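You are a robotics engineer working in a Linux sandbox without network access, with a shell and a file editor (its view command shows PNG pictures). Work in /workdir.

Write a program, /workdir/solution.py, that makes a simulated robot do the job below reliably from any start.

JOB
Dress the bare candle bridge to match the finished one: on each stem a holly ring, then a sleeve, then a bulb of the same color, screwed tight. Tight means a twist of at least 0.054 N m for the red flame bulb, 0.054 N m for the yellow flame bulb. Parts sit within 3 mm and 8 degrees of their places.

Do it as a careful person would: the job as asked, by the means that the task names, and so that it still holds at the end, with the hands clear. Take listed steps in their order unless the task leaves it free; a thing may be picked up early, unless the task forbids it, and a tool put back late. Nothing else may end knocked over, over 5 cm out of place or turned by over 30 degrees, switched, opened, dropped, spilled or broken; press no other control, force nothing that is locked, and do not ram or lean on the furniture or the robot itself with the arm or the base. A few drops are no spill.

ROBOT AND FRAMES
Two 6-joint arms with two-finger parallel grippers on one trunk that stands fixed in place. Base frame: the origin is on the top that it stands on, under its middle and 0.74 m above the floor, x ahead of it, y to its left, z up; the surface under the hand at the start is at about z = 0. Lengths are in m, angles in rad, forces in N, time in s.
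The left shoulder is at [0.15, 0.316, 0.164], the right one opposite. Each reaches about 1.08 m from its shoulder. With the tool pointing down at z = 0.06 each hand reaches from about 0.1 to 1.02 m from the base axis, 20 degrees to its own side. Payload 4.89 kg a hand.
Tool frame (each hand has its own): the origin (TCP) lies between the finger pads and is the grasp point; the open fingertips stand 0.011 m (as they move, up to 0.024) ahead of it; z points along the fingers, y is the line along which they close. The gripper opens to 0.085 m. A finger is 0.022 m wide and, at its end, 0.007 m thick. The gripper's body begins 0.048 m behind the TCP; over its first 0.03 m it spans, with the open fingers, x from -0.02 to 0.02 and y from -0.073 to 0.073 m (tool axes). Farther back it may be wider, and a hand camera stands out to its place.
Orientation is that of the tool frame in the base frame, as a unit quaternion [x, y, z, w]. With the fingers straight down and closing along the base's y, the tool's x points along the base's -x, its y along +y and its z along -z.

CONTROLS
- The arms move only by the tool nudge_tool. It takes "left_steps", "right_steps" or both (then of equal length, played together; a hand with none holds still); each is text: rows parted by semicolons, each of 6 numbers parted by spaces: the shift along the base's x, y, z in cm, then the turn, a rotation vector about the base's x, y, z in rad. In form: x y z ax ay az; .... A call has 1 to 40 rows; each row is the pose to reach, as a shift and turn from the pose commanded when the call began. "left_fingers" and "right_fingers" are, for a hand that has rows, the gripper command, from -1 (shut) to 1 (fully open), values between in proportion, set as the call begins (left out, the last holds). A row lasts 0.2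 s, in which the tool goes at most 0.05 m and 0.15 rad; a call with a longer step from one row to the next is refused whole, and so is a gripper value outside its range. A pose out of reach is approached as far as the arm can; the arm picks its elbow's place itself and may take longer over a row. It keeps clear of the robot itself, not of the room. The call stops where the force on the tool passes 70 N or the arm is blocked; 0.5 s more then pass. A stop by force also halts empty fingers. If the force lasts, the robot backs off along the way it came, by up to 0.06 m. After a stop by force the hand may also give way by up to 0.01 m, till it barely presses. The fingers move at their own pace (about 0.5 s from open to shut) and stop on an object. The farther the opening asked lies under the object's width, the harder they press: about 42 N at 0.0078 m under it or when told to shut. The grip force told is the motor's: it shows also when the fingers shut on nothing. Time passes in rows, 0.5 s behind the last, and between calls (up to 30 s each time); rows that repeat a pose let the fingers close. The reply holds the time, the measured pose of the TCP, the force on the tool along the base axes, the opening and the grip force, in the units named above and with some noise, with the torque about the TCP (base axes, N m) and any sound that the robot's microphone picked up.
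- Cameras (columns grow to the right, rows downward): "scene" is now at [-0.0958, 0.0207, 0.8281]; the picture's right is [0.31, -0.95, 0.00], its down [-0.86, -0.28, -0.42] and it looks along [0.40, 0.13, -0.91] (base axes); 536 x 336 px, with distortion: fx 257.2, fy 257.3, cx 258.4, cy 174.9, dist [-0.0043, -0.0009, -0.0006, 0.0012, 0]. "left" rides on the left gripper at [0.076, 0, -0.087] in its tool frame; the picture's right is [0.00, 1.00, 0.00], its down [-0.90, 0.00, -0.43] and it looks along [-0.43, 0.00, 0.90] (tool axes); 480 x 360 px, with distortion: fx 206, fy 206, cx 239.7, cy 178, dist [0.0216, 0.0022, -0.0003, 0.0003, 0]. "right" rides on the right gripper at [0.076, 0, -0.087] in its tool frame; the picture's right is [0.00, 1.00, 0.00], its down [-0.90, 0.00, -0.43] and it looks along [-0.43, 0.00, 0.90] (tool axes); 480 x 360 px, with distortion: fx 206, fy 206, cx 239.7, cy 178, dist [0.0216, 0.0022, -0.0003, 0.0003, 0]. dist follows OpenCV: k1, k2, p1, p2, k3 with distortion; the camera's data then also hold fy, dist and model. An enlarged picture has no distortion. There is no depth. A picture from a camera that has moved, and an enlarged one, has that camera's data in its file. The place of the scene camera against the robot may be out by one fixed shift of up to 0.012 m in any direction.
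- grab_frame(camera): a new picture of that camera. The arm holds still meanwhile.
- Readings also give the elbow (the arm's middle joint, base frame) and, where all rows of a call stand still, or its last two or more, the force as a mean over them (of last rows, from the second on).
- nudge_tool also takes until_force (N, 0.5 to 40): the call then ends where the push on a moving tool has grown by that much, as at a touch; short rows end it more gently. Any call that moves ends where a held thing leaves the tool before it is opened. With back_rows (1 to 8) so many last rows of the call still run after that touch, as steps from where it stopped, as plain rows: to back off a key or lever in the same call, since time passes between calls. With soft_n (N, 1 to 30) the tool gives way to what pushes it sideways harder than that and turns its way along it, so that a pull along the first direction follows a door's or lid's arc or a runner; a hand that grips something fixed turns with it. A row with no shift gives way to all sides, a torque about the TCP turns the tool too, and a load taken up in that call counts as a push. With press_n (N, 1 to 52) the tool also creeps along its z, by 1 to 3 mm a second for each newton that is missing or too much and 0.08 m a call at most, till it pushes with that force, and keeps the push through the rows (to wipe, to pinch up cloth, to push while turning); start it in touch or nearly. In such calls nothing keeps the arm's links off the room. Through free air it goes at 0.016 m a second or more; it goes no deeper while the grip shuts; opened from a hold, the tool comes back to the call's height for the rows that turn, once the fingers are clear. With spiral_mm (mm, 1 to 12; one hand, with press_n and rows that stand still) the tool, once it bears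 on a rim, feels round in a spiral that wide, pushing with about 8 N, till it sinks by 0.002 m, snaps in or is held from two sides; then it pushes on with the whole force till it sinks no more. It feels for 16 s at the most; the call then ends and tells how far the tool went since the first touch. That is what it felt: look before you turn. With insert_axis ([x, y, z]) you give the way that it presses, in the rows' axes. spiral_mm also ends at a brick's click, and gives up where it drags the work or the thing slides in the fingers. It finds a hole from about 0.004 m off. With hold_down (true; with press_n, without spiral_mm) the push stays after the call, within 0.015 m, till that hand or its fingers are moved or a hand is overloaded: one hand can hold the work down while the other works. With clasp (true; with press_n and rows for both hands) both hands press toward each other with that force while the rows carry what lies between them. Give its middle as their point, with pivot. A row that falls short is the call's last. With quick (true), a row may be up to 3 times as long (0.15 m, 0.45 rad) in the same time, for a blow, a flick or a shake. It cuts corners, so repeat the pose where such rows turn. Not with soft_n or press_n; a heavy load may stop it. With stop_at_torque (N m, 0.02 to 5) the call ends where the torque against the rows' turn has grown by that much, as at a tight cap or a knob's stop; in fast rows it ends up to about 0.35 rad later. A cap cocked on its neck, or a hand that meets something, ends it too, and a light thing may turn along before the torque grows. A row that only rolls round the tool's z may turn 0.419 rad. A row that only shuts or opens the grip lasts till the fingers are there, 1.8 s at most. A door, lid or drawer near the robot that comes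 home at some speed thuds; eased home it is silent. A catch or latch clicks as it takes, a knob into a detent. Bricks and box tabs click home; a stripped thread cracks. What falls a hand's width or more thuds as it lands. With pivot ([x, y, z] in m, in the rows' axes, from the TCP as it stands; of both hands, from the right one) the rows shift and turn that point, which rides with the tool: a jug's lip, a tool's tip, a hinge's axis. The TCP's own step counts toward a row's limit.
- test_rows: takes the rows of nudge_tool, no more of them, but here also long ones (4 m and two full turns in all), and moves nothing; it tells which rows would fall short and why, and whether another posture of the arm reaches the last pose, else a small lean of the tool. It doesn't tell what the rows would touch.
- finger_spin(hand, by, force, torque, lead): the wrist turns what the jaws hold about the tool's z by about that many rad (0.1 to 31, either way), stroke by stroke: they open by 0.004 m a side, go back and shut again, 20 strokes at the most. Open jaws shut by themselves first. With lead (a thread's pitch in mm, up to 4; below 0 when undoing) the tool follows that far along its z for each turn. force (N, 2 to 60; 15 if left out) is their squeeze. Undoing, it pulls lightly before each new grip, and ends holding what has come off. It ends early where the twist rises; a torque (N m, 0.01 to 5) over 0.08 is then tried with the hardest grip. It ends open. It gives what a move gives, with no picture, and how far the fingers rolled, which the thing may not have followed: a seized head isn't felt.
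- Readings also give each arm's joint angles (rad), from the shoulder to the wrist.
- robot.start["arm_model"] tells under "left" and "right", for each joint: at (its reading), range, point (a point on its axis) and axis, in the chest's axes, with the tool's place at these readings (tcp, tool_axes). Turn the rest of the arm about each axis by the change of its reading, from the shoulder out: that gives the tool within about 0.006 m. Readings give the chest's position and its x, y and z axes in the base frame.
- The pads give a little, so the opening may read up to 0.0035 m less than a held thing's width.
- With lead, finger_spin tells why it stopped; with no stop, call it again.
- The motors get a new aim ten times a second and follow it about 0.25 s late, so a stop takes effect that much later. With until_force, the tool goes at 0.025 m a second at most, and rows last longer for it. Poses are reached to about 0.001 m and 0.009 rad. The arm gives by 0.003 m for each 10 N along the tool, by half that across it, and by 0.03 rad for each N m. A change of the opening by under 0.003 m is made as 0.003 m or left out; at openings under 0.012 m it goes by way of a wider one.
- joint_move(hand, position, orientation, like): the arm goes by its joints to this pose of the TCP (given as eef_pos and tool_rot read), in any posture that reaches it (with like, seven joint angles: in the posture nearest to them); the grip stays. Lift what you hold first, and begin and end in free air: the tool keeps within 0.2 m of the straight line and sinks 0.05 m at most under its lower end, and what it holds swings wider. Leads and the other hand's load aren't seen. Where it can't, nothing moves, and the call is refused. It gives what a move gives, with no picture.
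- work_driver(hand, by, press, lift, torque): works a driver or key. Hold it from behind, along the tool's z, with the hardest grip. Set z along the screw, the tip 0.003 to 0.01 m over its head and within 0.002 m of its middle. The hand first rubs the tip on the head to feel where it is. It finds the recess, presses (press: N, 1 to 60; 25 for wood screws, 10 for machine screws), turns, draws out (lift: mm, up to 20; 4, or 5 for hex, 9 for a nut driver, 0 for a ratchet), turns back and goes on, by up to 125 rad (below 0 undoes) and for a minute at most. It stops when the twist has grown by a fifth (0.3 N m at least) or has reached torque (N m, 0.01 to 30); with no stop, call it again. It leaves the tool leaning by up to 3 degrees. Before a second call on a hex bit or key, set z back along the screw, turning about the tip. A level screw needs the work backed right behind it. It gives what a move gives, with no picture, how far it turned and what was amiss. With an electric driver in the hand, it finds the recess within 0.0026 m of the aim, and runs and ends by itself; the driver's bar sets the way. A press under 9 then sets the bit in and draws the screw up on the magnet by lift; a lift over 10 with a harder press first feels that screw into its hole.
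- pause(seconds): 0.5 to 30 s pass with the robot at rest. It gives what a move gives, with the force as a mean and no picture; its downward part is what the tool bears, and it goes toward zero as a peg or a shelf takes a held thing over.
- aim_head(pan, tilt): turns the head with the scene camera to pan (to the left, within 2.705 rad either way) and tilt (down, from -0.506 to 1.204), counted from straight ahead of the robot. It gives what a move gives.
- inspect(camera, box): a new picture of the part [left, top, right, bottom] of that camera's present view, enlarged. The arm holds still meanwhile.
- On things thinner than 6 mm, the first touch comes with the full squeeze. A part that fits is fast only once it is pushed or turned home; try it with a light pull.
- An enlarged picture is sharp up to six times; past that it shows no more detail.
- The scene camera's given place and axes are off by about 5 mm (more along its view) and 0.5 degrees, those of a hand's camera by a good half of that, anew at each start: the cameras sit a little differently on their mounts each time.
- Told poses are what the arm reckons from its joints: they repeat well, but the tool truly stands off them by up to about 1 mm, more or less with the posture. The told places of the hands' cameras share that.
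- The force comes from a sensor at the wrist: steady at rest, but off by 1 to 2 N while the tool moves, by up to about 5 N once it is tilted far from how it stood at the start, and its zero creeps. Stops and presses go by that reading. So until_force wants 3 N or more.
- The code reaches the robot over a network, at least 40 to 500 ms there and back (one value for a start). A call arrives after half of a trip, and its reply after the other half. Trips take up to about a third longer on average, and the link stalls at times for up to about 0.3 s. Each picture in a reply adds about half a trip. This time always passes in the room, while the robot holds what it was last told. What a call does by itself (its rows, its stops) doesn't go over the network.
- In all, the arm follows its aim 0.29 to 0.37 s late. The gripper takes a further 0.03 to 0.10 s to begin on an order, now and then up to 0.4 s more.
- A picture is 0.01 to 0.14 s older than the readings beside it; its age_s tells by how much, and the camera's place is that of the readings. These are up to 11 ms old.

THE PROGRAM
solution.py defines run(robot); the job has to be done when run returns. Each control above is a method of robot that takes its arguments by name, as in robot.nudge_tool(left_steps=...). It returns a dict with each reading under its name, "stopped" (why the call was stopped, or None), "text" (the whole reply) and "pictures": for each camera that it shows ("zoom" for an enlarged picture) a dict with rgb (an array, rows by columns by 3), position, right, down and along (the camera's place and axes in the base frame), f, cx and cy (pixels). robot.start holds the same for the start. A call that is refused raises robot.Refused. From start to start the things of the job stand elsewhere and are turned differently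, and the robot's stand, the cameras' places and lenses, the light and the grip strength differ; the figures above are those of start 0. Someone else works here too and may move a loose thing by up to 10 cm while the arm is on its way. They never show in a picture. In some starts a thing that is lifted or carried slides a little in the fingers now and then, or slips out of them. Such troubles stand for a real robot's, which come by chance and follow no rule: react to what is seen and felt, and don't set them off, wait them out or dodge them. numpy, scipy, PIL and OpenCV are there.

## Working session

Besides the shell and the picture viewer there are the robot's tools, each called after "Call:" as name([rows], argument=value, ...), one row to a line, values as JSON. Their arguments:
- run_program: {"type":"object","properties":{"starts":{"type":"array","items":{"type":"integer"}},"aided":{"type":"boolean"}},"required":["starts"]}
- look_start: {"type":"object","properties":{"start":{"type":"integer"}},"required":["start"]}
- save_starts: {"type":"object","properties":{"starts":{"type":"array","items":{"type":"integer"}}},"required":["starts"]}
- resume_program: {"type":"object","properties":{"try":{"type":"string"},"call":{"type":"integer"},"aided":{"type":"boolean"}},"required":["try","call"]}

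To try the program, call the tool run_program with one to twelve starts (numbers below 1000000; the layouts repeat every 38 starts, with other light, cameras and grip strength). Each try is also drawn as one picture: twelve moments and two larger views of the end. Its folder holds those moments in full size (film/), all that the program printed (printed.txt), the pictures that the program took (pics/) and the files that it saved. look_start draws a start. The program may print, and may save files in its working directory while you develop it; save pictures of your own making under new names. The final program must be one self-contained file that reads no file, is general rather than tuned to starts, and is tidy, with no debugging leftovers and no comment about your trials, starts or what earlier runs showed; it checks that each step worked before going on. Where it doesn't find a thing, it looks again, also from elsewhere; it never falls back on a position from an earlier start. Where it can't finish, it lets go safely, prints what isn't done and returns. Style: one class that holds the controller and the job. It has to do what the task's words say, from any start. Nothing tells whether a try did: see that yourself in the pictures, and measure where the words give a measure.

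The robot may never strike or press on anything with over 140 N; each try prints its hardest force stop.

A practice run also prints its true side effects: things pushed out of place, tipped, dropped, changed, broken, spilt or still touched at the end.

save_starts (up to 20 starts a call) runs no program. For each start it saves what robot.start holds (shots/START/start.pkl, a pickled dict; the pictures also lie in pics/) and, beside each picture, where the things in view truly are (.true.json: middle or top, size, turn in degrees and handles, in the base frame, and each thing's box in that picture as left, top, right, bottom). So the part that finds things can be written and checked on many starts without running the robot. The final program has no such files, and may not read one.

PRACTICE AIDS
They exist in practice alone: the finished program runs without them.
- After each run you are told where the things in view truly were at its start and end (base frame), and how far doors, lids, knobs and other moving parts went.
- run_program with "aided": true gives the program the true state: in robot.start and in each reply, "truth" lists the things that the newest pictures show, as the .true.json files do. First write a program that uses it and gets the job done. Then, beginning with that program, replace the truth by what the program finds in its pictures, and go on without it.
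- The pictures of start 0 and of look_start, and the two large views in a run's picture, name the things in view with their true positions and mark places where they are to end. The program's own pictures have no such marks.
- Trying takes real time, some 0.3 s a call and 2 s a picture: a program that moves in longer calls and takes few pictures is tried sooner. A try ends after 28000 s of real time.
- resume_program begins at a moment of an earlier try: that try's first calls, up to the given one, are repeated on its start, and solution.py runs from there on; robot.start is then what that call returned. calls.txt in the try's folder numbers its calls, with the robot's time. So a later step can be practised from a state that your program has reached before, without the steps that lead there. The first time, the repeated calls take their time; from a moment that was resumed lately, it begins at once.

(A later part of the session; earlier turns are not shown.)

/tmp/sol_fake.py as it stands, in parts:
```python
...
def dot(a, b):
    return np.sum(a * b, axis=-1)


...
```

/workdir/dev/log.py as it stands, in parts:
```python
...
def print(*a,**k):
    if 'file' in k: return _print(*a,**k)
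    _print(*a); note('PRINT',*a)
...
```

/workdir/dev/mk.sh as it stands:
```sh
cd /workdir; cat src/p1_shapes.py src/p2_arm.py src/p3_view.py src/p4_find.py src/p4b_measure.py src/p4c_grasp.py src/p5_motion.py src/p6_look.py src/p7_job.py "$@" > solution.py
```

```bash
cd /workdir && cp -r src src_bak038; cat dev/tw.py; python3 dev/tw.py '038_*' | cut -c1-200 | head -40
```

```text
import re,glob,sys
for r in sorted(glob.glob('/workdir/runs/'+sys.argv[1])):
    seq=[];out=[]
    for l in open(r+'/log.txt'):
        m=re.search(r'(twist_after|set_fingers|spin) p .* Tz (\S+) gap (\S+)',l)
        if m and m.group(1)=='twist_after': seq.append(m.group(2)); g=m.group(3)
        elif m and m.group(1)=='spin' or 'PRINT' in l:
            if seq: out.append(' '.join(str(int(round(100*float(x)))) for x in seq)); seq=[]
    print(r[-11:],' | '.join(out[:14]))
38_start102 0 0 0 7 9 7 9 12 11 10 11 11 11 9 8 23 21 20 | 0 0 0 5 5 7 6 8 11 9 13 12 11 | 2 3 1 10 9 9 11 10 11 22 22 21
38_start105 0 0 1 3 5 5 5 7 6 6 6 8 9 5 14 11 10 18 14 13 | 3 2 3 8 9 9 9 9 5 6 7 6 7 9 13 14 8 8 6 11 15 8 8 16 13 13 21 13 13 22 13 10 23 19 13 | 0 0 0 9 9 9 11 12 10 10 11 11 12 10 10 12 12 10
38_start109 1 1 1 9 10 10 10 9 10 22 19 18 | -1 -1 -1 4 6 6 6 6 8 7 4 17 14 13 | 0 -1 0 7 7 7 9 9 9 10 9 9 11 21 19 17
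38_start111 2 2 2 10 12 10 12 10 11 5 11 10 18 17 16 | 0 0 0 11 11 10 11 11 10 12 11 11 10 11 19 18 17 | 3 2 3 9 11 10 11 13 13 14 23 22 21
038_start77 0 -1 -1 7 10 9 11 10 9 13 11 11 | -1 -1 -1 7 7 8 7 9 9 9 9 9 4 19 17 14 | -2 -2 -2 7 7 8 7 8 9 8 8 10 8 7 15 13 11
038_start80 1 1 1 12 11 11 11 10 9 11 22 21 19 | -1 -1 0 8 7 9 11 10 9 11 10 9 8 8 9 10 27 24 22 | 1 1 1 9 9 9 12 9 9 10 21 18 17
038_start83 -3 -3 -3 6 6 8 7 5 8 7 7 9 8 5 6 19 15 14 | 1 0 0 8 7 9 9 10 11 10 36 31 28 | -2 -2 -2 7 7 7 8 8 7 6 22 17 16
038_start85 -1 0 -1 22 15 12 | 0 -1 -1 6 7 6 6 6 4 5 8 5 2 5 7 14 7 6 15 12 11 | 0 1 0 10 10 9 9 10 10 9 10 24 20 20
038_start89 1 2 1 8 8 10 9 9 11 11 10 10 21 17 15 | -1 -1 0 6 -1 5 2 7 2 3 7 4 1 5 7 10 19 17 14 | 0 0 1 8 9 9 8 7 8 9 31 31 30
038_start94 0 1 2 9 9 10 10 11 12 10 11 12 11 27 23 22 | 2 3 1 10 10 11 11 11 11 12 10 30 25 24 | 0 -1 0 10 10 8 8 8 9 11 18 17 16
038_start98 -1 -1 0 7 9 7 9 9 8 9 8 9 30 29 29 | 1 1 1 8 9 8 7 8 6 20 19 18 | 0 0 0 7 10 9 7 8 9 8 8 33 29 29
038_start99 -1 1 1 3 3 2 1 2 4 6 5 5 4 5 10 11 6 6 8 15 9 8 18 13 12 | 0 0 0 7 6 8 6 5 5 6 8 8 7 14 11 9 16 11 9 14 10 7 8 2 7 8 9 17 12 11 | -1 -1 -1 8 9 7 9 9 8 21 18 17
```

```bash
cd /workdir && grep -il "crack" runs/*/log.txt runs/*/calls.txt runs/*/printed.txt 2>/dev/null | head; echo ---; cat runs/038_*/log.txt | grep -i "sound\|thud\|click\|heard" | cut -c1-220 | head; echo ---; cat runs/038_*/log.txt | grep " spin " | sed 's/.*gap [0-9.]* //' | sed 's/[0-9.]\+/N/g' | sort | uniq -c; sh dev/mk.sh; wc -l solution.py; grep -n "open(\|pickle\|DEV\|truth" solution.py; python3 -m pyflakes solution.py 2>&1 | head
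```

```text
---
---
     36 fingers rolled: N strokes: N
     36 fingers rolled: N strokes: N stopped: the twist at the wrist rose to the torque asked for
1844 solution.py
python3.13: No module named pyflakes
```

Call:
run_program(starts=[380,1522,2283,3805,4566,7608,11410,15211,19012,38014,76015,380016])

```text
start 380: the program ran to its end; ended at 870 s after 304 calls; force stops 0; side effects: none; picture: runs/039_start380/film.png
truly, at the start (base frame, m): bare candle bridge middle [0.252, 0.09, 0.071], turned -92.0 degrees; holly ring middle [0.183, 0.35, 0.006], turned 178.0 degrees; short candle sleeve middle [0.139, 0.284, 0.03], turned 103.0 degrees; holly ring middle [0.084, 0.076, 0.006], turned -19.0 degrees; tall candle sleeve middle [0.407, 0.183, 0.043], turned 55.0 degrees; holly ring middle [0.407, 0.108, 0.006], turned -20.0 degrees; short candle sleeve middle [0.023, 0.139, 0.03], turned -35.0 degrees; red flame bulb middle [0.283, -0.122, 0.011], turned 86.0 degrees; yellow flame bulb middle [0.12, -0.174, 0.011], turned 127.0 degrees; red flame bulb middle [0.352, 0.011, 0.011], turned -163.0 degrees; peg board middle [0.28, 0.38, 0.013], turned -90.0 degrees; finished candle bridge middle [0.51, 0.12, 0.093], turned -90.0 degrees; bulb holder middle [0.21, -0.14, 0.01], turned -90.0 degrees
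truly, at the end (base frame, m): bare candle bridge middle [0.251, 0.09, 0.071], turned -92.0 degrees; holly ring middle [0.248, 0.005, 0.03], turned 73.0 degrees; short candle sleeve middle [0.255, 0.175, 0.066], turned 148.0 degrees; holly ring middle [0.255, 0.175, 0.03], turned 28.0 degrees; tall candle sleeve middle [0.251, 0.089, 0.099], turned 40.0 degrees; holly ring middle [0.251, 0.089, 0.05], turned -34.0 degrees; short candle sleeve middle [0.247, 0.005, 0.066], turned -5.0 degrees; red flame bulb middle [0.248, 0.005, 0.113], turned -76.0 degrees; yellow flame bulb middle [0.251, 0.09, 0.158], turned -75.0 degrees; red flame bulb middle [0.254, 0.175, 0.113], turned 18.0 degrees
The bulb on stem 1 is tight at 0.14 N m.
The bulb on stem 2 is tight at 0.15 N m.
The bulb on stem 3 is tight at 0.15 N m.

start 1522: the program ran to its end; ended at 1008 s after 371 calls; force stops 0; side effects: none; picture: runs/039_start1522/film.png
truly, at the start (base frame, m): bare candle bridge middle [0.258, -0.137, 0.071], turned 172.0 degrees; holly ring middle [0.358, 0.325, 0.006], turned -132.0 degrees; short candle sleeve middle [0.455, 0.132, 0.03], turned 116.0 degrees; holly ring middle [0.528, 0.227, 0.006], turned 76.0 degrees; tall candle sleeve middle [0.331, 0.349, 0.043], turned -85.0 degrees; holly ring middle [0.272, 0.183, 0.006], turned -23.0 degrees; short candle sleeve middle [0.201, 0.025, 0.03], turned 145.0 degrees; red flame bulb middle [0.41, -0.452, 0.011], turned -140.0 degrees; yellow flame bulb middle [0.406, -0.267, 0.011], turned -124.0 degrees; red flame bulb middle [0.242, -0.266, 0.011], turned -164.0 degrees; finished candle bridge middle [0.61, -0.08, 0.093], turned -90.0 degrees; bulb holder middle [0.269, -0.321,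 0.01], turned -114.0 degrees; peg board middle [0.38, 0.18, 0.013], turned -90.0 degrees
truly, at the end (base frame, m): bare candle bridge middle [0.258, -0.137, 0.071], turned 172.0 degrees; holly ring middle [0.174, -0.124, 0.03], turned 123.0 degrees; short candle sleeve middle [0.342, -0.15, 0.066], turned 100.0 degrees; holly ring middle [0.258, -0.138, 0.05], turned 15.0 degrees; tall candle sleeve middle [0.258, -0.137, 0.099], turned -60.0 degrees; holly ring middle [0.342, -0.15, 0.03], turned 8.0 degrees; short candle sleeve middle [0.174, -0.125, 0.066], turned 70.0 degrees; red flame bulb middle [0.342, -0.15, 0.113], turned -73.0 degrees; yellow flame bulb middle [0.258, -0.137, 0.158], turned -30.0 degrees; red flame bulb middle [0.174, -0.125, 0.113], turned 86.0 degrees
The bulb on stem 1 is tight at 0.12 N m.
The bulb on stem 2 is tight at 0.15 N m.
The bulb on stem 3 is tight at 0.18 N m.

start 2283: the program ran to its end; ended at 882 s after 324 calls; force stops 0; side effects: none; picture: runs/039_start2283/film.png
truly, at the start (base frame, m): bare candle bridge middle [0.369, -0.095, 0.071], turned 68.0 degrees; holly ring middle [0.229, -0.033, 0.006], turned 8.0 degrees; short candle sleeve middle [0.097, -0.118, 0.03], turned -88.0 degrees; holly ring middle [0.128, 0.233, 0.006], turned -45.0 degrees; tall candle sleeve middle [0.237, 0.131, 0.043], turned 18.0 degrees; holly ring middle [0.148, 0.074, 0.006], turned 26.0 degrees; short candle sleeve middle [0.116, -0.05, 0.03], turned 54.0 degrees; red flame bulb middle [0.138, -0.271, 0.011], turned -3.0 degrees; yellow flame bulb middle [0.217, -0.159, 0.011], turned 77.0 degrees; red flame bulb middle [0.346, -0.291, 0.011], turned -138.0 degrees; finished candle bridge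 middle [0.56, -0.13, 0.093], turned -90.0 degrees; peg board middle [0.33, 0.13, 0.013], turned -90.0 degrees
truly, at the end (base frame, m): bare candle bridge middle [0.369, -0.095, 0.071], turned 68.0 degrees; holly ring middle [0.338, -0.174, 0.03], turned -68.0 degrees; short candle sleeve middle [0.4, -0.016, 0.066], turned -58.0 degrees; holly ring middle [0.4, -0.016, 0.03], turned 105.0 degrees; tall candle sleeve middle [0.369, -0.095, 0.099], turned 62.0 degrees; holly ring middle [0.369, -0.095, 0.05], turned 73.0 degrees; short candle sleeve middle [0.337, -0.174, 0.066], turned 53.0 degrees; red flame bulb middle [0.4, -0.016, 0.113], turned 69.0 degrees; yellow flame bulb middle [0.369, -0.095, 0.158], turned 32.0 degrees; red flame bulb middle [0.337, -0.174, 0.113], turned -58.0 degrees
The bulb on stem 1 is tight at 0.24 N m.
The bulb on stem 3 is tight at 0.17 N m.
The bulb on stem 2 is tight at 0.12 N m.

start 3805: the program ran to its end; ended at 959 s after 356 calls; force stops 0; side effects: none; picture: runs/039_start3805/film.png
truly, at the start (base frame, m): bare candle bridge middle [0.37, -0.165, 0.071], turned -178.0 degrees; holly ring middle [0.234, -0.068, 0.006], turned 108.0 degrees; short candle sleeve middle [0.176, -0.001, 0.03], turned -158.0 degrees; holly ring middle [0.204, 0.153, 0.006], turned -11.0 degrees; tall candle sleeve middle [0.306, -0.087, 0.043], turned 10.0 degrees; holly ring middle [0.182, 0.25, 0.006], turned 32.0 degrees; short candle sleeve middle [0.441, 0.215, 0.03], turned 5.0 degrees; yellow flame bulb middle [0.144, -0.201, 0.011], turned -20.0 degrees; finished candle bridge middle [0.56, -0.13, 0.093], turned -90.0 degrees; peg board middle [0.33, 0.13, 0.013], turned -90.0 degrees
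truly, at the end (base frame, m): bare candle bridge middle [0.369, -0.165, 0.071], turned -178.0 degrees; holly ring middle [0.369, -0.165, 0.05], turned 91.0 degrees; short candle sleeve middle [0.284, -0.169, 0.066], turned -173.0 degrees; holly ring middle [0.453, -0.161, 0.03], turned 153.0 degrees; tall candle sleeve middle [0.369, -0.165, 0.099], turned -18.0 degrees; holly ring middle [0.284, -0.169, 0.03], turned -90.0 degrees; short candle sleeve middle [0.454, -0.162, 0.066], turned 155.0 degrees; red flame bulb middle [0.284, -0.169, 0.113], turned -75.0 degrees; yellow flame bulb middle [0.369, -0.165, 0.158], turned -40.0 degrees; red flame bulb middle [0.454, -0.161, 0.113], turned 43.0 degrees
Trying again: the bulb does not stand in its socket.
The bulb on stem 1 is tight at 0.25 N m.
The bulb on stem 3 is tight at 0.19 N m.
The bulb on stem 2 is tight at 0.20 N m.

start 4566: the program ran to its end; ended at 853 s after 306 calls; force stops 0; side effects: none; picture: runs/039_start4566/film.png
truly, at the start (base frame, m): bare candle bridge middle [0.402, 0.154, 0.071], turned -160.0 degrees; holly ring middle [0.194, 0.192, 0.006], turned 50.0 degrees; short candle sleeve middle [0.454, 0.339, 0.03], turned 171.0 degrees; holly ring middle [0.449, 0.458, 0.006], turned 7.0 degrees; tall candle sleeve middle [0.323, 0.288, 0.043], turned 75.0 degrees; holly ring middle [0.297, -0.03, 0.006], turned -97.0 degrees; short candle sleeve middle [0.141, 0.105, 0.03], turned 32.0 degrees; red flame bulb middle [0.136, 0.033, 0.011], turned 67.0 degrees; yellow flame bulb middle [0.397, -0.255, 0.011], turned 69.0 degrees; red flame bulb middle [0.442, -0.333, 0.011], turned 52.0 degrees; finished candle bridge middle [0.61, 0.07, 0.093],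 turned -90.0 degrees; peg board middle [0.38, 0.33, 0.013], turned -90.0 degrees; bulb holder middle [0.31, -0.19, 0.01], turned -90.0 degrees
truly, at the end (base frame, m): bare candle bridge middle [0.402, 0.154, 0.071], turned -160.0 degrees; holly ring middle [0.481, 0.183, 0.03], turned 125.0 degrees; short candle sleeve middle [0.482, 0.183, 0.066], turned -158.0 degrees; holly ring middle [0.321, 0.126, 0.03], turned -113.0 degrees; tall candle sleeve middle [0.402, 0.155, 0.099], turned 119.0 degrees; holly ring middle [0.402, 0.154, 0.05], turned -95.0 degrees; short candle sleeve middle [0.322, 0.126, 0.066], turned 16.0 degrees; red flame bulb middle [0.322, 0.126, 0.113], turned -73.0 degrees; yellow flame bulb middle [0.402, 0.154, 0.158], turned -44.0 degrees; red flame bulb middle [0.482, 0.183, 0.113], turned 43.0 degrees
The bulb on stem 1 is tight at 0.25 N m.
The bulb on stem 3 is tight at 0.16 N m.
The bulb on stem 2 is tight at 0.13 N m.

start 7608: the program ran to its end; ended at 1065 s after 361 calls; force stops 0; side effects: none; picture: runs/039_start7608/film.png
truly, at the start (base frame, m): bare candle bridge middle [0.355, -0.066, 0.071], turned -89.0 degrees; holly ring middle [0.241, 0.386, 0.006], turned 144.0 degrees; short candle sleeve middle [0.484, 0.102, 0.03], turned 50.0 degrees; holly ring middle [0.183, 0.055, 0.006], turned -144.0 degrees; tall candle sleeve middle [0.486, 0.01, 0.043], turned 130.0 degrees; holly ring middle [0.3, 0.271, 0.006], turned -3.0 degrees; short candle sleeve middle [0.422, 0.121, 0.03], turned 107.0 degrees; red flame bulb middle [0.276, -0.107, 0.011], turned -80.0 degrees; yellow flame bulb middle [0.447, -0.126, 0.011], turned 83.0 degrees; red flame bulb middle [0.21, -0.143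, 0.011], turned -177.0 degrees; finished candle bridge middle [0.61, -0.08, 0.093], turned -90.0 degrees; peg board middle [0.38, 0.18, 0.013], turned -90.0 degrees; bulb holder middle [0.31, -0.34, 0.01], turned -90.0 degrees
truly, at the end (base frame, m): bare candle bridge middle [0.354, -0.067, 0.071], turned -90.0 degrees; holly ring middle [0.353, 0.018, 0.03], turned -127.0 degrees; short candle sleeve middle [0.354, -0.152, 0.066], turned 66.0 degrees; holly ring middle [0.353, -0.067, 0.05], turned -178.0 degrees; tall candle sleeve middle [0.354, -0.067, 0.099], turned 129.0 degrees; holly ring middle [0.354, -0.152, 0.03], turned -50.0 degrees; short candle sleeve middle [0.353, 0.018, 0.066], turned 121.0 degrees; red flame bulb middle [0.353, 0.018, 0.113], turned 66.0 degrees; yellow flame bulb middle [0.354, -0.067, 0.158], turned -59.0 degrees; red flame bulb middle [0.354, -0.152, 0.113], turned -75.0 degrees
Trying again: the bulbs of the finished bridge were not seen.
Trying again: the fingers did not get hold of the ring.
Trying again: the ring is no longer where it was.
The bulb on stem 2 is tight at 0.14 N m.
The bulb on stem 1 is tight at 0.18 N m.
The bulb on stem 3 is tight at 0.21 N m.

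start 11410: the program ran to its end; ended at 858 s after 324 calls; force stops 0; side effects: none; picture: runs/039_start11410/film.png
truly, at the start (base frame, m): bare candle bridge middle [0.41, -0.27, 0.071], turned 114.0 degrees; holly ring middle [0.443, -0.068, 0.006], turned -46.0 degrees; short candle sleeve middle [0.165, 0.032, 0.03], turned 50.0 degrees; holly ring middle [0.148, -0.088, 0.006], turned -144.0 degrees; tall candle sleeve middle [0.232, 0.286, 0.043], turned -46.0 degrees; holly ring middle [0.238, -0.137, 0.006], turned -166.0 degrees; short candle sleeve middle [0.213, 0.148, 0.03], turned -116.0 degrees; red flame bulb middle [0.063, -0.225, 0.011], turned -173.0 degrees; yellow flame bulb middle [0.289, -0.214, 0.011], turned -57.0 degrees; finished candle bridge middle [0.56, -0.13, 0.093], turned -90.0 degrees; peg board middle [0.33, 0.13, 0.013], turned -90.0 degrees
truly, at the end (base frame, m): bare candle bridge middle [0.409, -0.268, 0.071], turned 113.0 degrees; holly ring middle [0.409, -0.268, 0.05], turned -61.0 degrees; short candle sleeve middle [0.375, -0.19, 0.066], turned 79.0 degrees; holly ring middle [0.374, -0.191, 0.03], turned 65.0 degrees; tall candle sleeve middle [0.409, -0.268, 0.099], turned -1.0 degrees; holly ring middle [0.442, -0.346, 0.03], turned 59.0 degrees; short candle sleeve middle [0.443, -0.347, 0.066], turned -44.0 degrees; red flame bulb middle [0.375, -0.19, 0.113], turned 28.0 degrees; yellow flame bulb middle [0.409, -0.268, 0.158], turned 74.0 degrees; red flame bulb middle [0.442, -0.346, 0.113], turned 28.0 degrees
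Trying again: the sleeve is no longer where it was.
The bulb on stem 1 is tight at 0.15 N m.
The bulb on stem 2 is tight at 0.22 N m.
Trying again: the bulb is no longer where it was.
Trying again: the bulb is no longer where it was.
The bulb on stem 3 is tight at 0.12 N m.

start 15211: the program ran to its end; ended at 1014 s after 350 calls; force stops 0; side effects: none; picture: runs/039_start15211/film.png
truly, at the start (base frame, m): bare candle bridge middle [0.248, -0.075, 0.071], turned 117.0 degrees; holly ring middle [0.214, 0.271, 0.006], turned 93.0 degrees; short candle sleeve middle [0.434, 0.012, 0.03], turned 159.0 degrees; holly ring middle [0.23, 0.18, 0.006], turned 162.0 degrees; tall candle sleeve middle [0.112, 0.188, 0.043], turned -140.0 degrees; holly ring middle [0.399, -0.168, 0.006], turned 10.0 degrees; red flame bulb middle [0.433, -0.276, 0.011], turned -73.0 degrees; yellow flame bulb middle [0.096, -0.143, 0.011], turned -118.0 degrees; red flame bulb middle [0.194, -0.29, 0.011], turned -19.0 degrees; finished candle bridge middle [0.61, -0.08, 0.093], turned -90.0 degrees; peg board middle [0.38, 0.18, 0.013], turned -90.0 degrees; bulb holder middle [0.31, -0.34, 0.01], turned -90.0 degrees
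truly, at the end (base frame, m): bare candle bridge middle [0.249, -0.075, 0.071], turned 117.0 degrees; holly ring middle [0.288, -0.15, 0.03], turned 94.0 degrees; short candle sleeve middle [0.21, 0.001, 0.066], turned 173.0 degrees; holly ring middle [0.21, 0.0, 0.03], turned -92.0 degrees; tall candle sleeve middle [0.248, -0.074, 0.099], turned -95.0 degrees; holly ring middle [0.248, -0.074, 0.05], turned -6.0 degrees; short candle sleeve middle [0.288, -0.15, 0.066], turned 53.0 degrees; red flame bulb middle [0.288, -0.15, 0.113], turned 14.0 degrees; yellow flame bulb middle [0.249, -0.075, 0.158], turned 50.0 degrees; red flame bulb middle [0.21, 0.001, 0.113], turned -34.0 degrees
The bulb on stem 1 is tight at 0.20 N m.
The bulb on stem 3 is tight at 0.17 N m.
The bulb on stem 2 is tight at 0.13 N m.

start 19012: the program ran to its end; ended at 1134 s after 356 calls; force stops 0; side effects: none; picture: runs/039_start19012/film.png
truly, at the start (base frame, m): bare candle bridge middle [0.315, 0.014, 0.071], turned -84.0 degrees; holly ring middle [0.468, 0.315, 0.006], turned -25.0 degrees; short candle sleeve middle [0.384, 0.418, 0.03], turned -145.0 degrees; holly ring middle [0.418, 0.106, 0.006], turned 27.0 degrees; tall candle sleeve middle [0.502, 0.093, 0.043], turned -139.0 degrees; holly ring middle [0.215, 0.315, 0.006], turned 63.0 degrees; short candle sleeve middle [0.187, 0.025, 0.03], turned -135.0 degrees; red flame bulb middle [0.192, -0.23, 0.011], turned 47.0 degrees; yellow flame bulb middle [0.175, -0.366, 0.011], turned -73.0 degrees; red flame bulb middle [0.5, -0.128, 0.011], turned 75.0 degrees; finished candle bridge middle [0.61, 0.02, 0.093], turned -90.0 degrees; peg board middle [0.38, 0.28, 0.013], turned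 -90.0 degrees; bulb holder middle [0.31, -0.24, 0.01], turned -90.0 degrees
truly, at the end (base frame, m): bare candle bridge middle [0.315, 0.013, 0.071], turned -84.0 degrees; holly ring middle [0.324, -0.071, 0.03], turned 180.0 degrees; short candle sleeve middle [0.324, -0.071, 0.066], turned -131.0 degrees; holly ring middle [0.306, 0.097, 0.03], turned 133.0 degrees; tall candle sleeve middle [0.315, 0.013, 0.099], turned -154.0 degrees; holly ring middle [0.315, 0.012, 0.05], turned 22.0 degrees; short candle sleeve middle [0.306, 0.097, 0.066], turned -75.0 degrees; red flame bulb middle [0.324, -0.072, 0.113], turned -16.0 degrees; yellow flame bulb middle [0.315, 0.013, 0.158], turned -23.0 degrees; red flame bulb middle [0.306, 0.097, 0.113], turned -15.0 degrees
Trying again: the ring is no longer where it was.
Trying again: the ring is no longer where it was.
The bulb on stem 1 is tight at 0.20 N m.
Trying again: the bulb is no longer where it was.
The bulb on stem 3 is tight at 0.16 N m.
Trying again: no bulb that is still needed was found within reach.
The bulb on stem 2 is tight at 0.26 N m.

start 38014: the program ran to its end; ended at 1085 s after 382 calls; force stops 0; side effects: none; picture: runs/039_start38014/film.png
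truly, at the start (base frame, m): bare candle bridge middle [0.295, 0.033, 0.071], turned -8.0 degrees; holly ring middle [0.112, 0.194, 0.006], turned -56.0 degrees; short candle sleeve middle [0.339, 0.147, 0.03], turned 30.0 degrees; holly ring middle [0.081, 0.104, 0.006], turned 90.0 degrees; tall candle sleeve middle [0.266, 0.151, 0.043], turned -107.0 degrees; short candle sleeve middle [0.095, -0.031, 0.03], turned 44.0 degrees; red flame bulb middle [0.171, -0.104, 0.011], turned -72.0 degrees; yellow flame bulb middle [0.068, -0.186, 0.011], turned 132.0 degrees; red flame bulb middle [0.329, -0.106, 0.011], turned -58.0 degrees; finished candle bridge middle [0.51, 0.02, 0.093], turned -90.0 degrees; peg board middle [0.28, 0.28, 0.013], turned -90.0 degrees
truly, at the end (base frame, m): bare candle bridge middle [0.294, 0.031, 0.071], turned -8.0 degrees; holly ring middle [0.21, 0.043, 0.03], turned 124.0 degrees; short candle sleeve middle [0.21, 0.043, 0.066], turned 44.0 degrees; holly ring middle [0.379, 0.018, 0.03], turned 119.0 degrees; tall candle sleeve middle [0.295, 0.031, 0.099], turned -108.0 degrees; holly ring middle [0.295, 0.031, 0.05], turned 77.0 degrees; short candle sleeve middle [0.379, 0.019, 0.066], turned 104.0 degrees; red flame bulb middle [0.379, 0.019, 0.113], turned -52.0 degrees; yellow flame bulb middle [0.294, 0.031, 0.158], turned 88.0 degrees; red flame bulb middle [0.21, 0.043, 0.113], turned -105.0 degrees
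The bulb on stem 1 is tight at 0.12 N m.
The bulb on stem 3 is tight at 0.18 N m.
Trying again: the bulb does not stand in its socket.
The bulb on stem 2 is tight at 0.25 N m.

start 76015: the program ran to its end; ended at 950 s after 330 calls; force stops 0; side effects: none; picture: runs/039_start76015/film.png
truly, at the start (base frame, m): bare candle bridge middle [0.23, -0.024, 0.071], turned 178.0 degrees; short candle sleeve middle [0.074, 0.105, 0.03], turned -110.0 degrees; holly ring middle [0.417, 0.02, 0.006], turned -93.0 degrees; tall candle sleeve middle [0.243, 0.154, 0.043], turned 52.0 degrees; holly ring middle [0.205, 0.27, 0.006], turned -109.0 degrees; short candle sleeve middle [0.504, 0.183, 0.03], turned 100.0 degrees; red flame bulb middle [0.1, -0.18, 0.011], turned 161.0 degrees; yellow flame bulb middle [0.374, -0.163, 0.011], turned 11.0 degrees; red flame bulb middle [0.354, -0.097, 0.011], turned -95.0 degrees; finished candle bridge middle [0.51, 0.02, 0.093], turned -90.0 degrees; peg board middle [0.28, 0.28, 0.013], turned -90.0 degrees
truly, at the end (base frame, m): bare candle bridge middle [0.229, -0.025, 0.071], turned 177.0 degrees; holly ring middle [0.314, -0.03, 0.03], turned 60.0 degrees; short candle sleeve middle [0.144, -0.022, 0.066], turned -35.0 degrees; holly ring middle [0.23, -0.025, 0.05], turned -124.0 degrees; tall candle sleeve middle [0.23, -0.026, 0.099], turned 97.0 degrees; holly ring middle [0.145, -0.022, 0.03], turned 161.0 degrees; short candle sleeve middle [0.314, -0.03, 0.066], turned 68.0 degrees; red flame bulb middle [0.145, -0.021, 0.113], turned 75.0 degrees; yellow flame bulb middle [0.229, -0.025, 0.158], turned -60.0 degrees; red flame bulb middle [0.314, -0.03, 0.113], turned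 -60.0 degrees
Trying again: no sleeve that is still needed was found within reach.
The bulb on stem 1 is tight at 0.29 N m.
The bulb on stem 3 is tight at 0.19 N m.
The bulb on stem 2 is tight at 0.27 N m.

start 380016: the program ran to its end; ended at 858 s after 328 calls; force stops 0; side effects: none; picture: runs/039_start380016/film.png
truly, at the start (base frame, m): bare candle bridge middle [0.408, -0.071, 0.071], turned 94.0 degrees; holly ring middle [0.154, 0.295, 0.006], turned 81.0 degrees; short candle sleeve middle [0.427, 0.32, 0.03], turned -52.0 degrees; holly ring middle [0.282, 0.35, 0.006], turned -3.0 degrees; tall candle sleeve middle [0.478, 0.18, 0.043], turned 80.0 degrees; holly ring middle [0.211, 0.092, 0.006], turned 164.0 degrees; short candle sleeve middle [0.303, 0.06, 0.03], turned 117.0 degrees; red flame bulb middle [0.231, -0.351, 0.011], turned 41.0 degrees; yellow flame bulb middle [0.238, -0.134, 0.011], turned 166.0 degrees; red flame bulb middle [0.159, -0.032, 0.011], turned -167.0 degrees; finished candle bridge middle [0.61, -0.08, 0.093], turned -90.0 degrees; peg board middle [0.38, 0.18, 0.013], turned -90.0 degrees; bulb holder middle [0.31, -0.34, 0.01], turned -90.0 degrees
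truly, at the end (base frame, m): bare candle bridge middle [0.408, -0.071, 0.071], turned 94.0 degrees; holly ring middle [0.409, -0.07, 0.05], turned 35.0 degrees; short candle sleeve middle [0.402, 0.014, 0.066], turned 38.0 degrees; holly ring middle [0.415, -0.155, 0.03], turned -46.0 degrees; tall candle sleeve middle [0.408, -0.07, 0.099], turned 78.0 degrees; holly ring middle [0.401, 0.014, 0.03], turned -40.0 degrees; short candle sleeve middle [0.415, -0.155, 0.066], turned 88.0 degrees; red flame bulb middle [0.415, -0.155, 0.113], turned 67.0 degrees; yellow flame bulb middle [0.408, -0.071, 0.158], turned 151.0 degrees; red flame bulb middle [0.401, 0.014, 0.113], turned 45.0 degrees
The bulb on stem 3 is tight at 0.23 N m.
The bulb on stem 2 is tight at 0.26 N m.
The bulb on stem 1 is tight at 0.30 N m.
```

```bash
cd /workdir; cp solution.py sol_039.py; head -c 900 runs/039_start3805/calls.txt; echo; ls runs/039_start3805/pics | sed -n 5,14p; for s in 3805 38014; do echo == $s; grep -n "finger_spin" runs/039_start$s/calls.txt | cut -c1-110; done
```

```text
1 6.0 s nudge_tool
2 8.9 s nudge_tool
3 9.0 s inspect
4 11.2 s nudge_tool
5 11.3 s inspect
6 17.4 s nudge_tool
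7 17.4 s inspect
8 22.9 s nudge_tool
9 28.0 s nudge_tool
10 28.1 s inspect
11 33.3 s nudge_tool
12 33.4 s inspect
13 38.4 s nudge_tool
14 44.4 s nudge_tool
15 44.5 s inspect
16 46.7 s nudge_tool
17 46.8 s inspect
18 52.8 s nudge_tool
19 52.9 s inspect
20 58.3 s nudge_tool
21 63.5 s nudge_tool
22 63.5 s inspect
23 68.8 s nudge_tool
24 68.8 s inspect
25 80.9 s nudge_tool
26 81.0 s inspect
27 81.2 s inspect
28 81.5 s inspect
29 85.6 s nudge_tool
30 85.7 s inspect
31 86.0 s inspect
32 86.2 s inspect
33 93.4 s nudge_tool
34 93.4 s inspect
35 93.7 s inspect
36 93.9 s inspect
37 96.7 s nudge_tool
38 96.7 s inspect
39 97.0 s inspect
40 97.3 s inspect
41 104.0 s nudge_tool
42 113.6 s nudge_tool
43 113.7 s inspect
44 114.0 s inspect
45 114.2 s inspect
46 118.2 s nudge_tool
47 118.2 s insp
000_scene.json
000_scene.png
004_zoom.json
004_zoom.png
007_zoom.json
007_zoom.png
010_zoom.json
010_zoom.png
015_zoom.json
015_zoom.png
== 3805
250:250 541.8 s finger_spin
251:251 588.6 s finger_spin
292:292 711.1 s finger_spin
293:293 758.1 s finger_spin
335:335 878.1 s finger_spin
336:336 925.6 s finger_spin
== 38014
208:208 499.9 s finger_spin
209:209 546.1 s finger_spin
240:240 647.9 s finger_spin
241:241 694.5 s finger_spin
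363:363 1002.5 s finger_spin
364:364 1049.8 s finger_spin
```

```bash
cd /workdir && cat > dev/pm.py <<'EOF'
import sys,glob,cv2,numpy as np,os
ims=[]
for spec in sys.argv[1:]:
    d,a,b=spec.split(':')
    for f in sorted(glob.glob(glob.glob('runs/'+d)[0]+'/pics/*_zoom.png')):
        n=int(os.path.basename(f)[:3])
        if int(a)<=n<=int(b):
            im=cv2.resize(cv2.imread(f),(228,171),interpolation=cv2.INTER_AREA)
            cv2.putText(im,str(n),(3,14),0,0.5,(255,0,255),1); ims.append(im)
while len(ims)%7: ims.append(np.zeros((171,228,3),'u1'))
cv2.imwrite('dev/m.png',np.vstack([np.hstack(ims[i:i+7]) for i in range(0,len(ims),7)]))
EOF
python3 dev/pm.py 039_start3805:188:250; ls runs/039_start3805/pics/*png | wc -l; grep -c inspect runs/039_start3805/calls.txt
```

```text
110
107
```

View /workdir/dev/m.png

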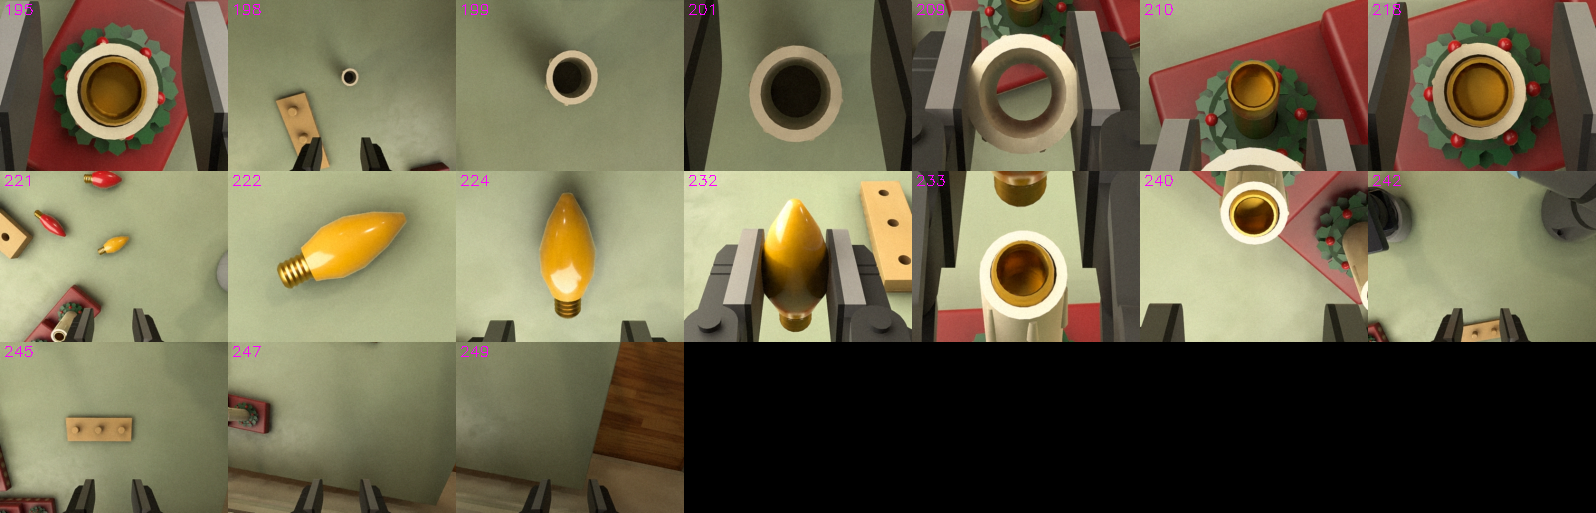

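```bash
cd /workdir && python3 dev/pm.py 039_start3805:250:400; cp dev/m.png dev/m1.png;  python3 dev/pm.py 039_start38014:250:420; sed -n 185,225p runs/039_start3805/calls.txt | tr '\n' ';'
```

```text
185 377.2 s inspect;186 378.0 s inspect;187 383.1 s nudge_tool;188 383.1 s inspect;189 385.7 s nudge_tool;190 387.5 s nudge_tool;191 389.2 s nudge_tool;192 390.8 s nudge_tool;193 392.1 s nudge_tool;194 398.5 s nudge_tool;195 398.6 s inspect;196 399.0 s inspect;197 400.6 s nudge_tool;198 402.4 s nudge_tool;199 404.8 s nudge_tool;200 406.6 s nudge_tool;201 408.3 s nudge_tool;202 414.7 s nudge_tool;203 414.8 s inspect;204 418.5 s nudge_tool;205 418.6 s inspect;206 420.9 s nudge_tool;207 420.9 s inspect;208 423.2 s nudge_tool;209 423.2 s inspect;210 425.7 s nudge_tool;211 425.7 s inspect;212 428.0 s nudge_tool;213 428.1 s inspect;214 433.3 s nudge_tool;215 439.1 s nudge_tool;216 439.2 s inspect;217 441.4 s nudge_tool;218 441.5 s inspect;219 443.8 s nudge_tool;220 443.8 s inspect;221 446.3 s nudge_tool;222 446.4 s inspect;223 448.6 s nudge_tool;224 448.7 s inspect;225 458.1 s nudge_tool;
```

View /workdir/dev/m1.png

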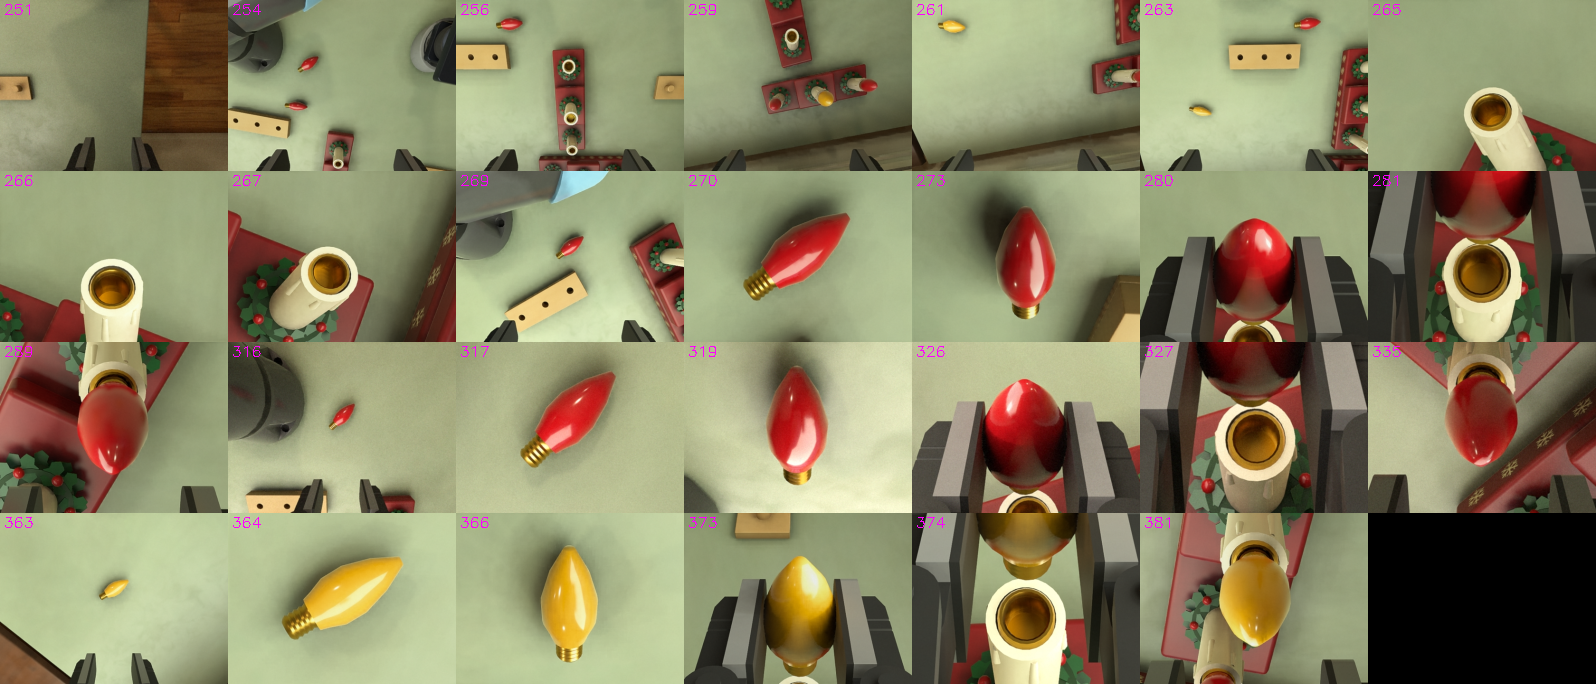

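View /workdir/dev/m.png

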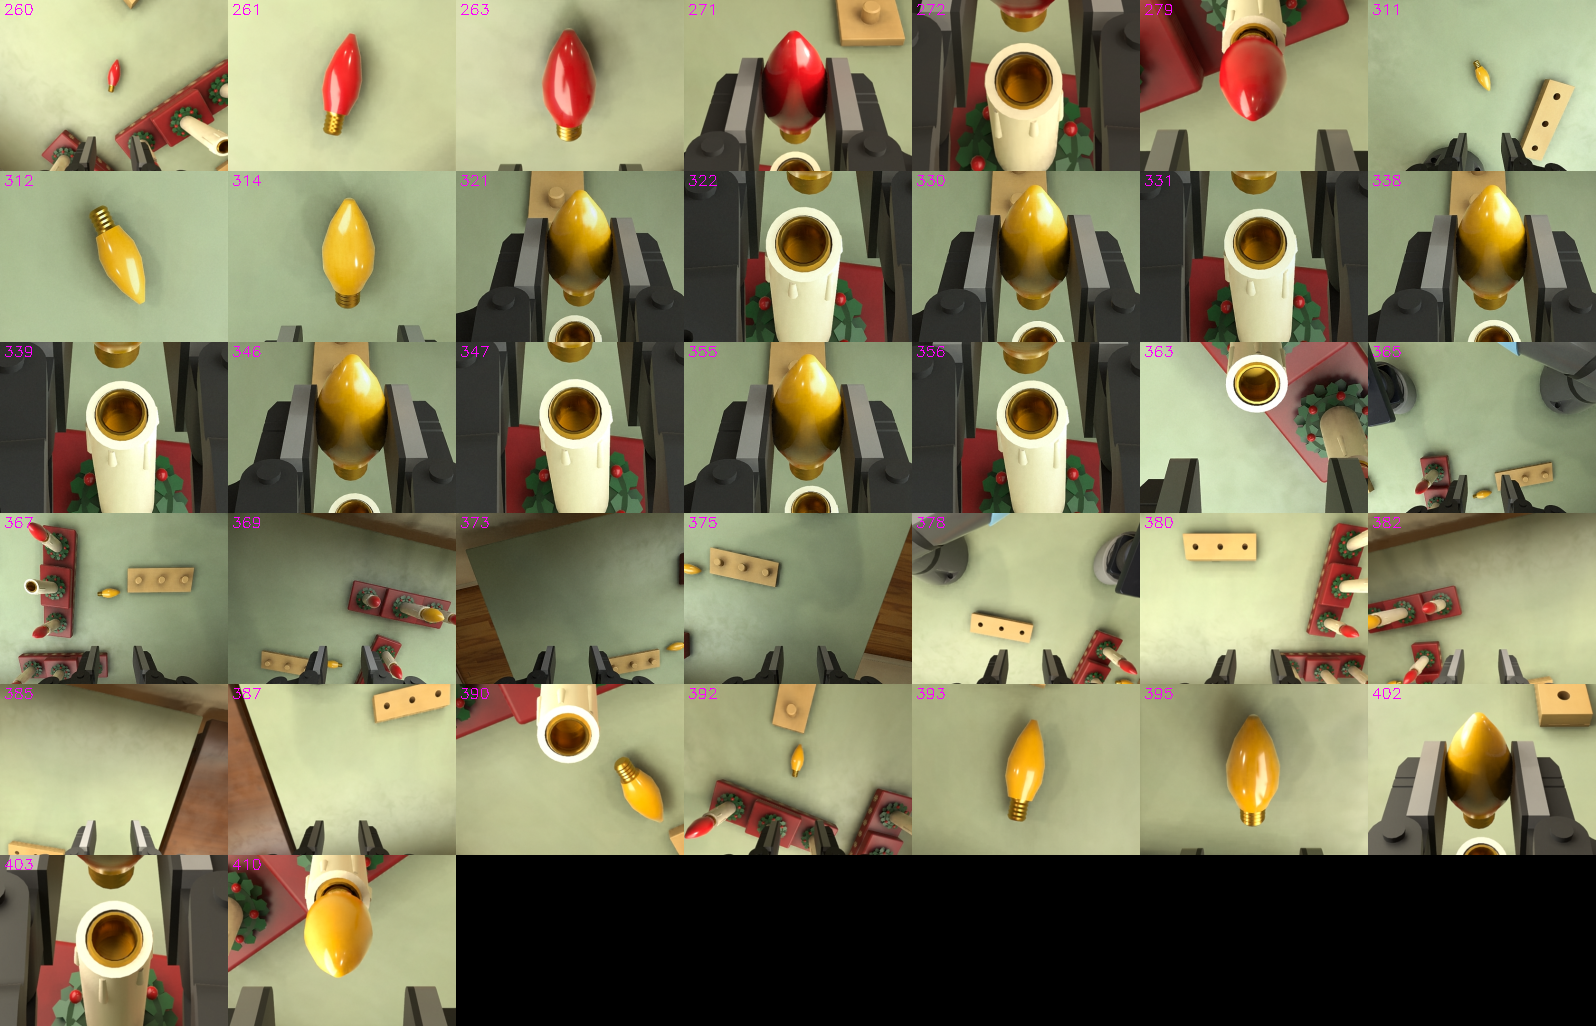

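```bash
cd /workdir && cat > dev/ins.py <<'EOF'
import sys,glob,re,pickle,numpy as np
for pat in sys.argv[1:]:
  for d in sorted(glob.glob('runs/'+pat)):
    try: L=pickle.load(open(d+'/log.pkl','rb'))
    except Exception: continue
    fits={f['pic']:f for f in L['fits'] if f['fn']=='measure_held'}
    inb=False; out=[]
    for l in open(d+'/log.txt'):
        if ' stand_in ' in l: inb=True; out.append('\n   '+l.split()[3][0]+l.split()[4]+':')
        elif re.search(r'#\d+ (tighten|examine|survey|set_down)',l) and ' p [' not in l: inb=False
        if not inb: continue
        m=re.search(r'fit measure_held bulb pic (\d+) score (\S+)',l)
        if m: last=fits[int(m.group(1))]; sc=m.group(2)
        m=re.search(r'depth (\S+) (\S+) off (\S+)',l)
        if m:
            p=L['pics'][last['pic']]['pic']; lean=np.degrees(np.arcsin(-np.dot(last['after']['axis'],np.array(p['along'])*0.9028-np.array(p['down'])*0.43)))
            out.append(' [lean %.0f s%s d%s %s off%s]'%(lean,sc,m.group(1),m.group(2)[0],m.group(3)))
    print(d[5:],''.join(out).replace('\n  ',''))
EOF
python3 dev/ins.py '037_*' '038_*' | cut -c1-330
```

```text
037_start36  l0: [lean 23 s0.88 d5.5 T off1.2] l2: [lean 23 s0.88 d4.8 T off0.8] l1: [lean 23 s0.87 d4.8 T off0.9]
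037_start37  l0: [lean 23 s0.85 d5.1 T off0.5] r2: [lean 23 s0.85 d4.7 T off0.5] r1: [lean 23 s0.70 d3.8 T off-0.1]
037_start39  r0: [lean 22 s0.83 d5.3 T off0.7] r1: [lean 24 s0.85 d5.2 T off0.5] l2: [lean 6 s0.91 d5.5 T off0.1]
037_start40  r0: [lean 23 s0.77 d5.4 T off0.6] r1: [lean 23 s0.79 d4.6 T off0.2] l2: [lean 23 s0.90 d5.0 T off0.3]
037_start42  r0: [lean 14 s0.81 d5.4 T off1.3] r2: [lean 23 s0.78 d5.3 T off0.7] r1: [lean 23 s0.87 d4.8 T off0.5]
037_start44  l0: [lean 6 s0.82 d5.8 T off0.7] l2: [lean 6 s0.89 d5.5 T off0.2] l1: [lean 23 s0.89 d4.9 T off0.8]
037_start47  l2: [lean 6 s0.89 d-3.6 F off-0.0] [lean 6 s0.81 d5.1 T off1.2] l0: [lean 22 s0.82 d5.5 T off1.1] l1: [lean 23 s0.80 d5.1 T off1.1]
037_start60  l0: [lean 25 s0.72 d2.2 T off-1.1] l2: [lean 23 s0.86 d4.7 T off0.6] r1: [lean 23 s0.68 d4.1 T off0.2]
037_start61  l0: [lean 23 s0.84 d3.8 T off0.0] l2: [lean 23 s0.88 d4.5 T off-0.0] r1: [lean 23 s0.86 d4.2 T off0.6]
037_start67  l0: [lean 23 s0.91 d5.4 T off0.9] l1: [lean 23 s0.87 d4.5 T off0.5] l2: [lean 23 s0.93 d5.3 T off1.3]
037_start71  l0: [lean 22 s0.81 d6.1 T off1.5] l1: [lean 23 s0.84 d5.8 T off1.4] l2: [lean 23 s0.76 d5.7 T off0.6]
037_start73  l0: [lean 22 s0.84 d4.3 T off0.3] l2: [lean 22 s0.86 d4.8 T off0.8] l1: [lean 15 s0.90 d3.3 T off0.0]
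038_start102  l0: [lean 22 s0.70 d4.7 T off0.0] l2: [lean 5 s0.66 d5.0 T off0.2] l1: [lean 23 s0.84 d4.0 T off0.3]
038_start105  l0: [lean 23 s0.88 d4.3 T off0.2] l1: [lean 23 s0.85 d3.7 T off0.4] l2: [lean 6 s0.89 d4.2 T off-0.0]
038_start109  r0: [lean 23 s0.85 d5.3 T off1.0] l2: [lean 22 s0.79 d5.6 T off0.3] l1: [lean 23 s0.88 d3.7 T off0.2]
038_start111  l0: [lean 14 s0.87 d5.5 T off0.7] l2: [lean 22 s0.79 d4.1 T off-0.2] l1: [lean 15 s0.88 d4.1 T off0.2]
038_start77  l0: [lean 23 s0.88 d6.0 T off0.6] l1: [lean 23 s0.91 d-5.9 F off0.4] [lean 22 s0.89 d4.5 T off0.5] l2: [lean 22 s0.87 d5.3 T off0.6]
038_start80  r0: [lean 14 s0.80 d5.1 T off0.4] r2: [lean 23 s0.81 d5.2 T off0.8] r1: [lean 23 s0.84 d4.1 T off0.7]
038_start83  l0: [lean 23 s0.85 d5.1 T off0.8] r2: [lean 23 s0.90 d4.7 T off0.5] l1: [lean 31 s0.81 d4.7 T off1.2]
038_start85  r0: [lean 5 s0.81 d6.4 T off0.9] r1: [lean 5 s0.82 d6.2 T off0.9] r2: [lean 23 s0.84 d5.4 T off0.4]
038_start89  l0: [lean 23 s0.79 d4.8 T off0.3] l2: [lean 23 s0.85 d5.1 T off0.2] l1: [lean 23 s0.86 d4.5 T off0.5]
038_start94  l0: [lean 23 s0.87 d5.3 T off0.0] l1: [lean 14 s0.88 d4.8 T off0.3] l2: [lean 22 s0.86 d4.6 T off0.3]
038_start98  l0: [lean 25 s0.70 d2.0 T off-0.5] l2: [lean 23 s0.73 d4.0 T off0.3] r1: [lean 23 s0.74 d5.3 T off0.9]
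038_start99  l0: [lean 23 s0.87 d5.4 T off1.0] r1: [lean 23 s0.89 d4.3 T off0.8] r2: [lean 23 s0.88 d5.4 T off0.9]
```

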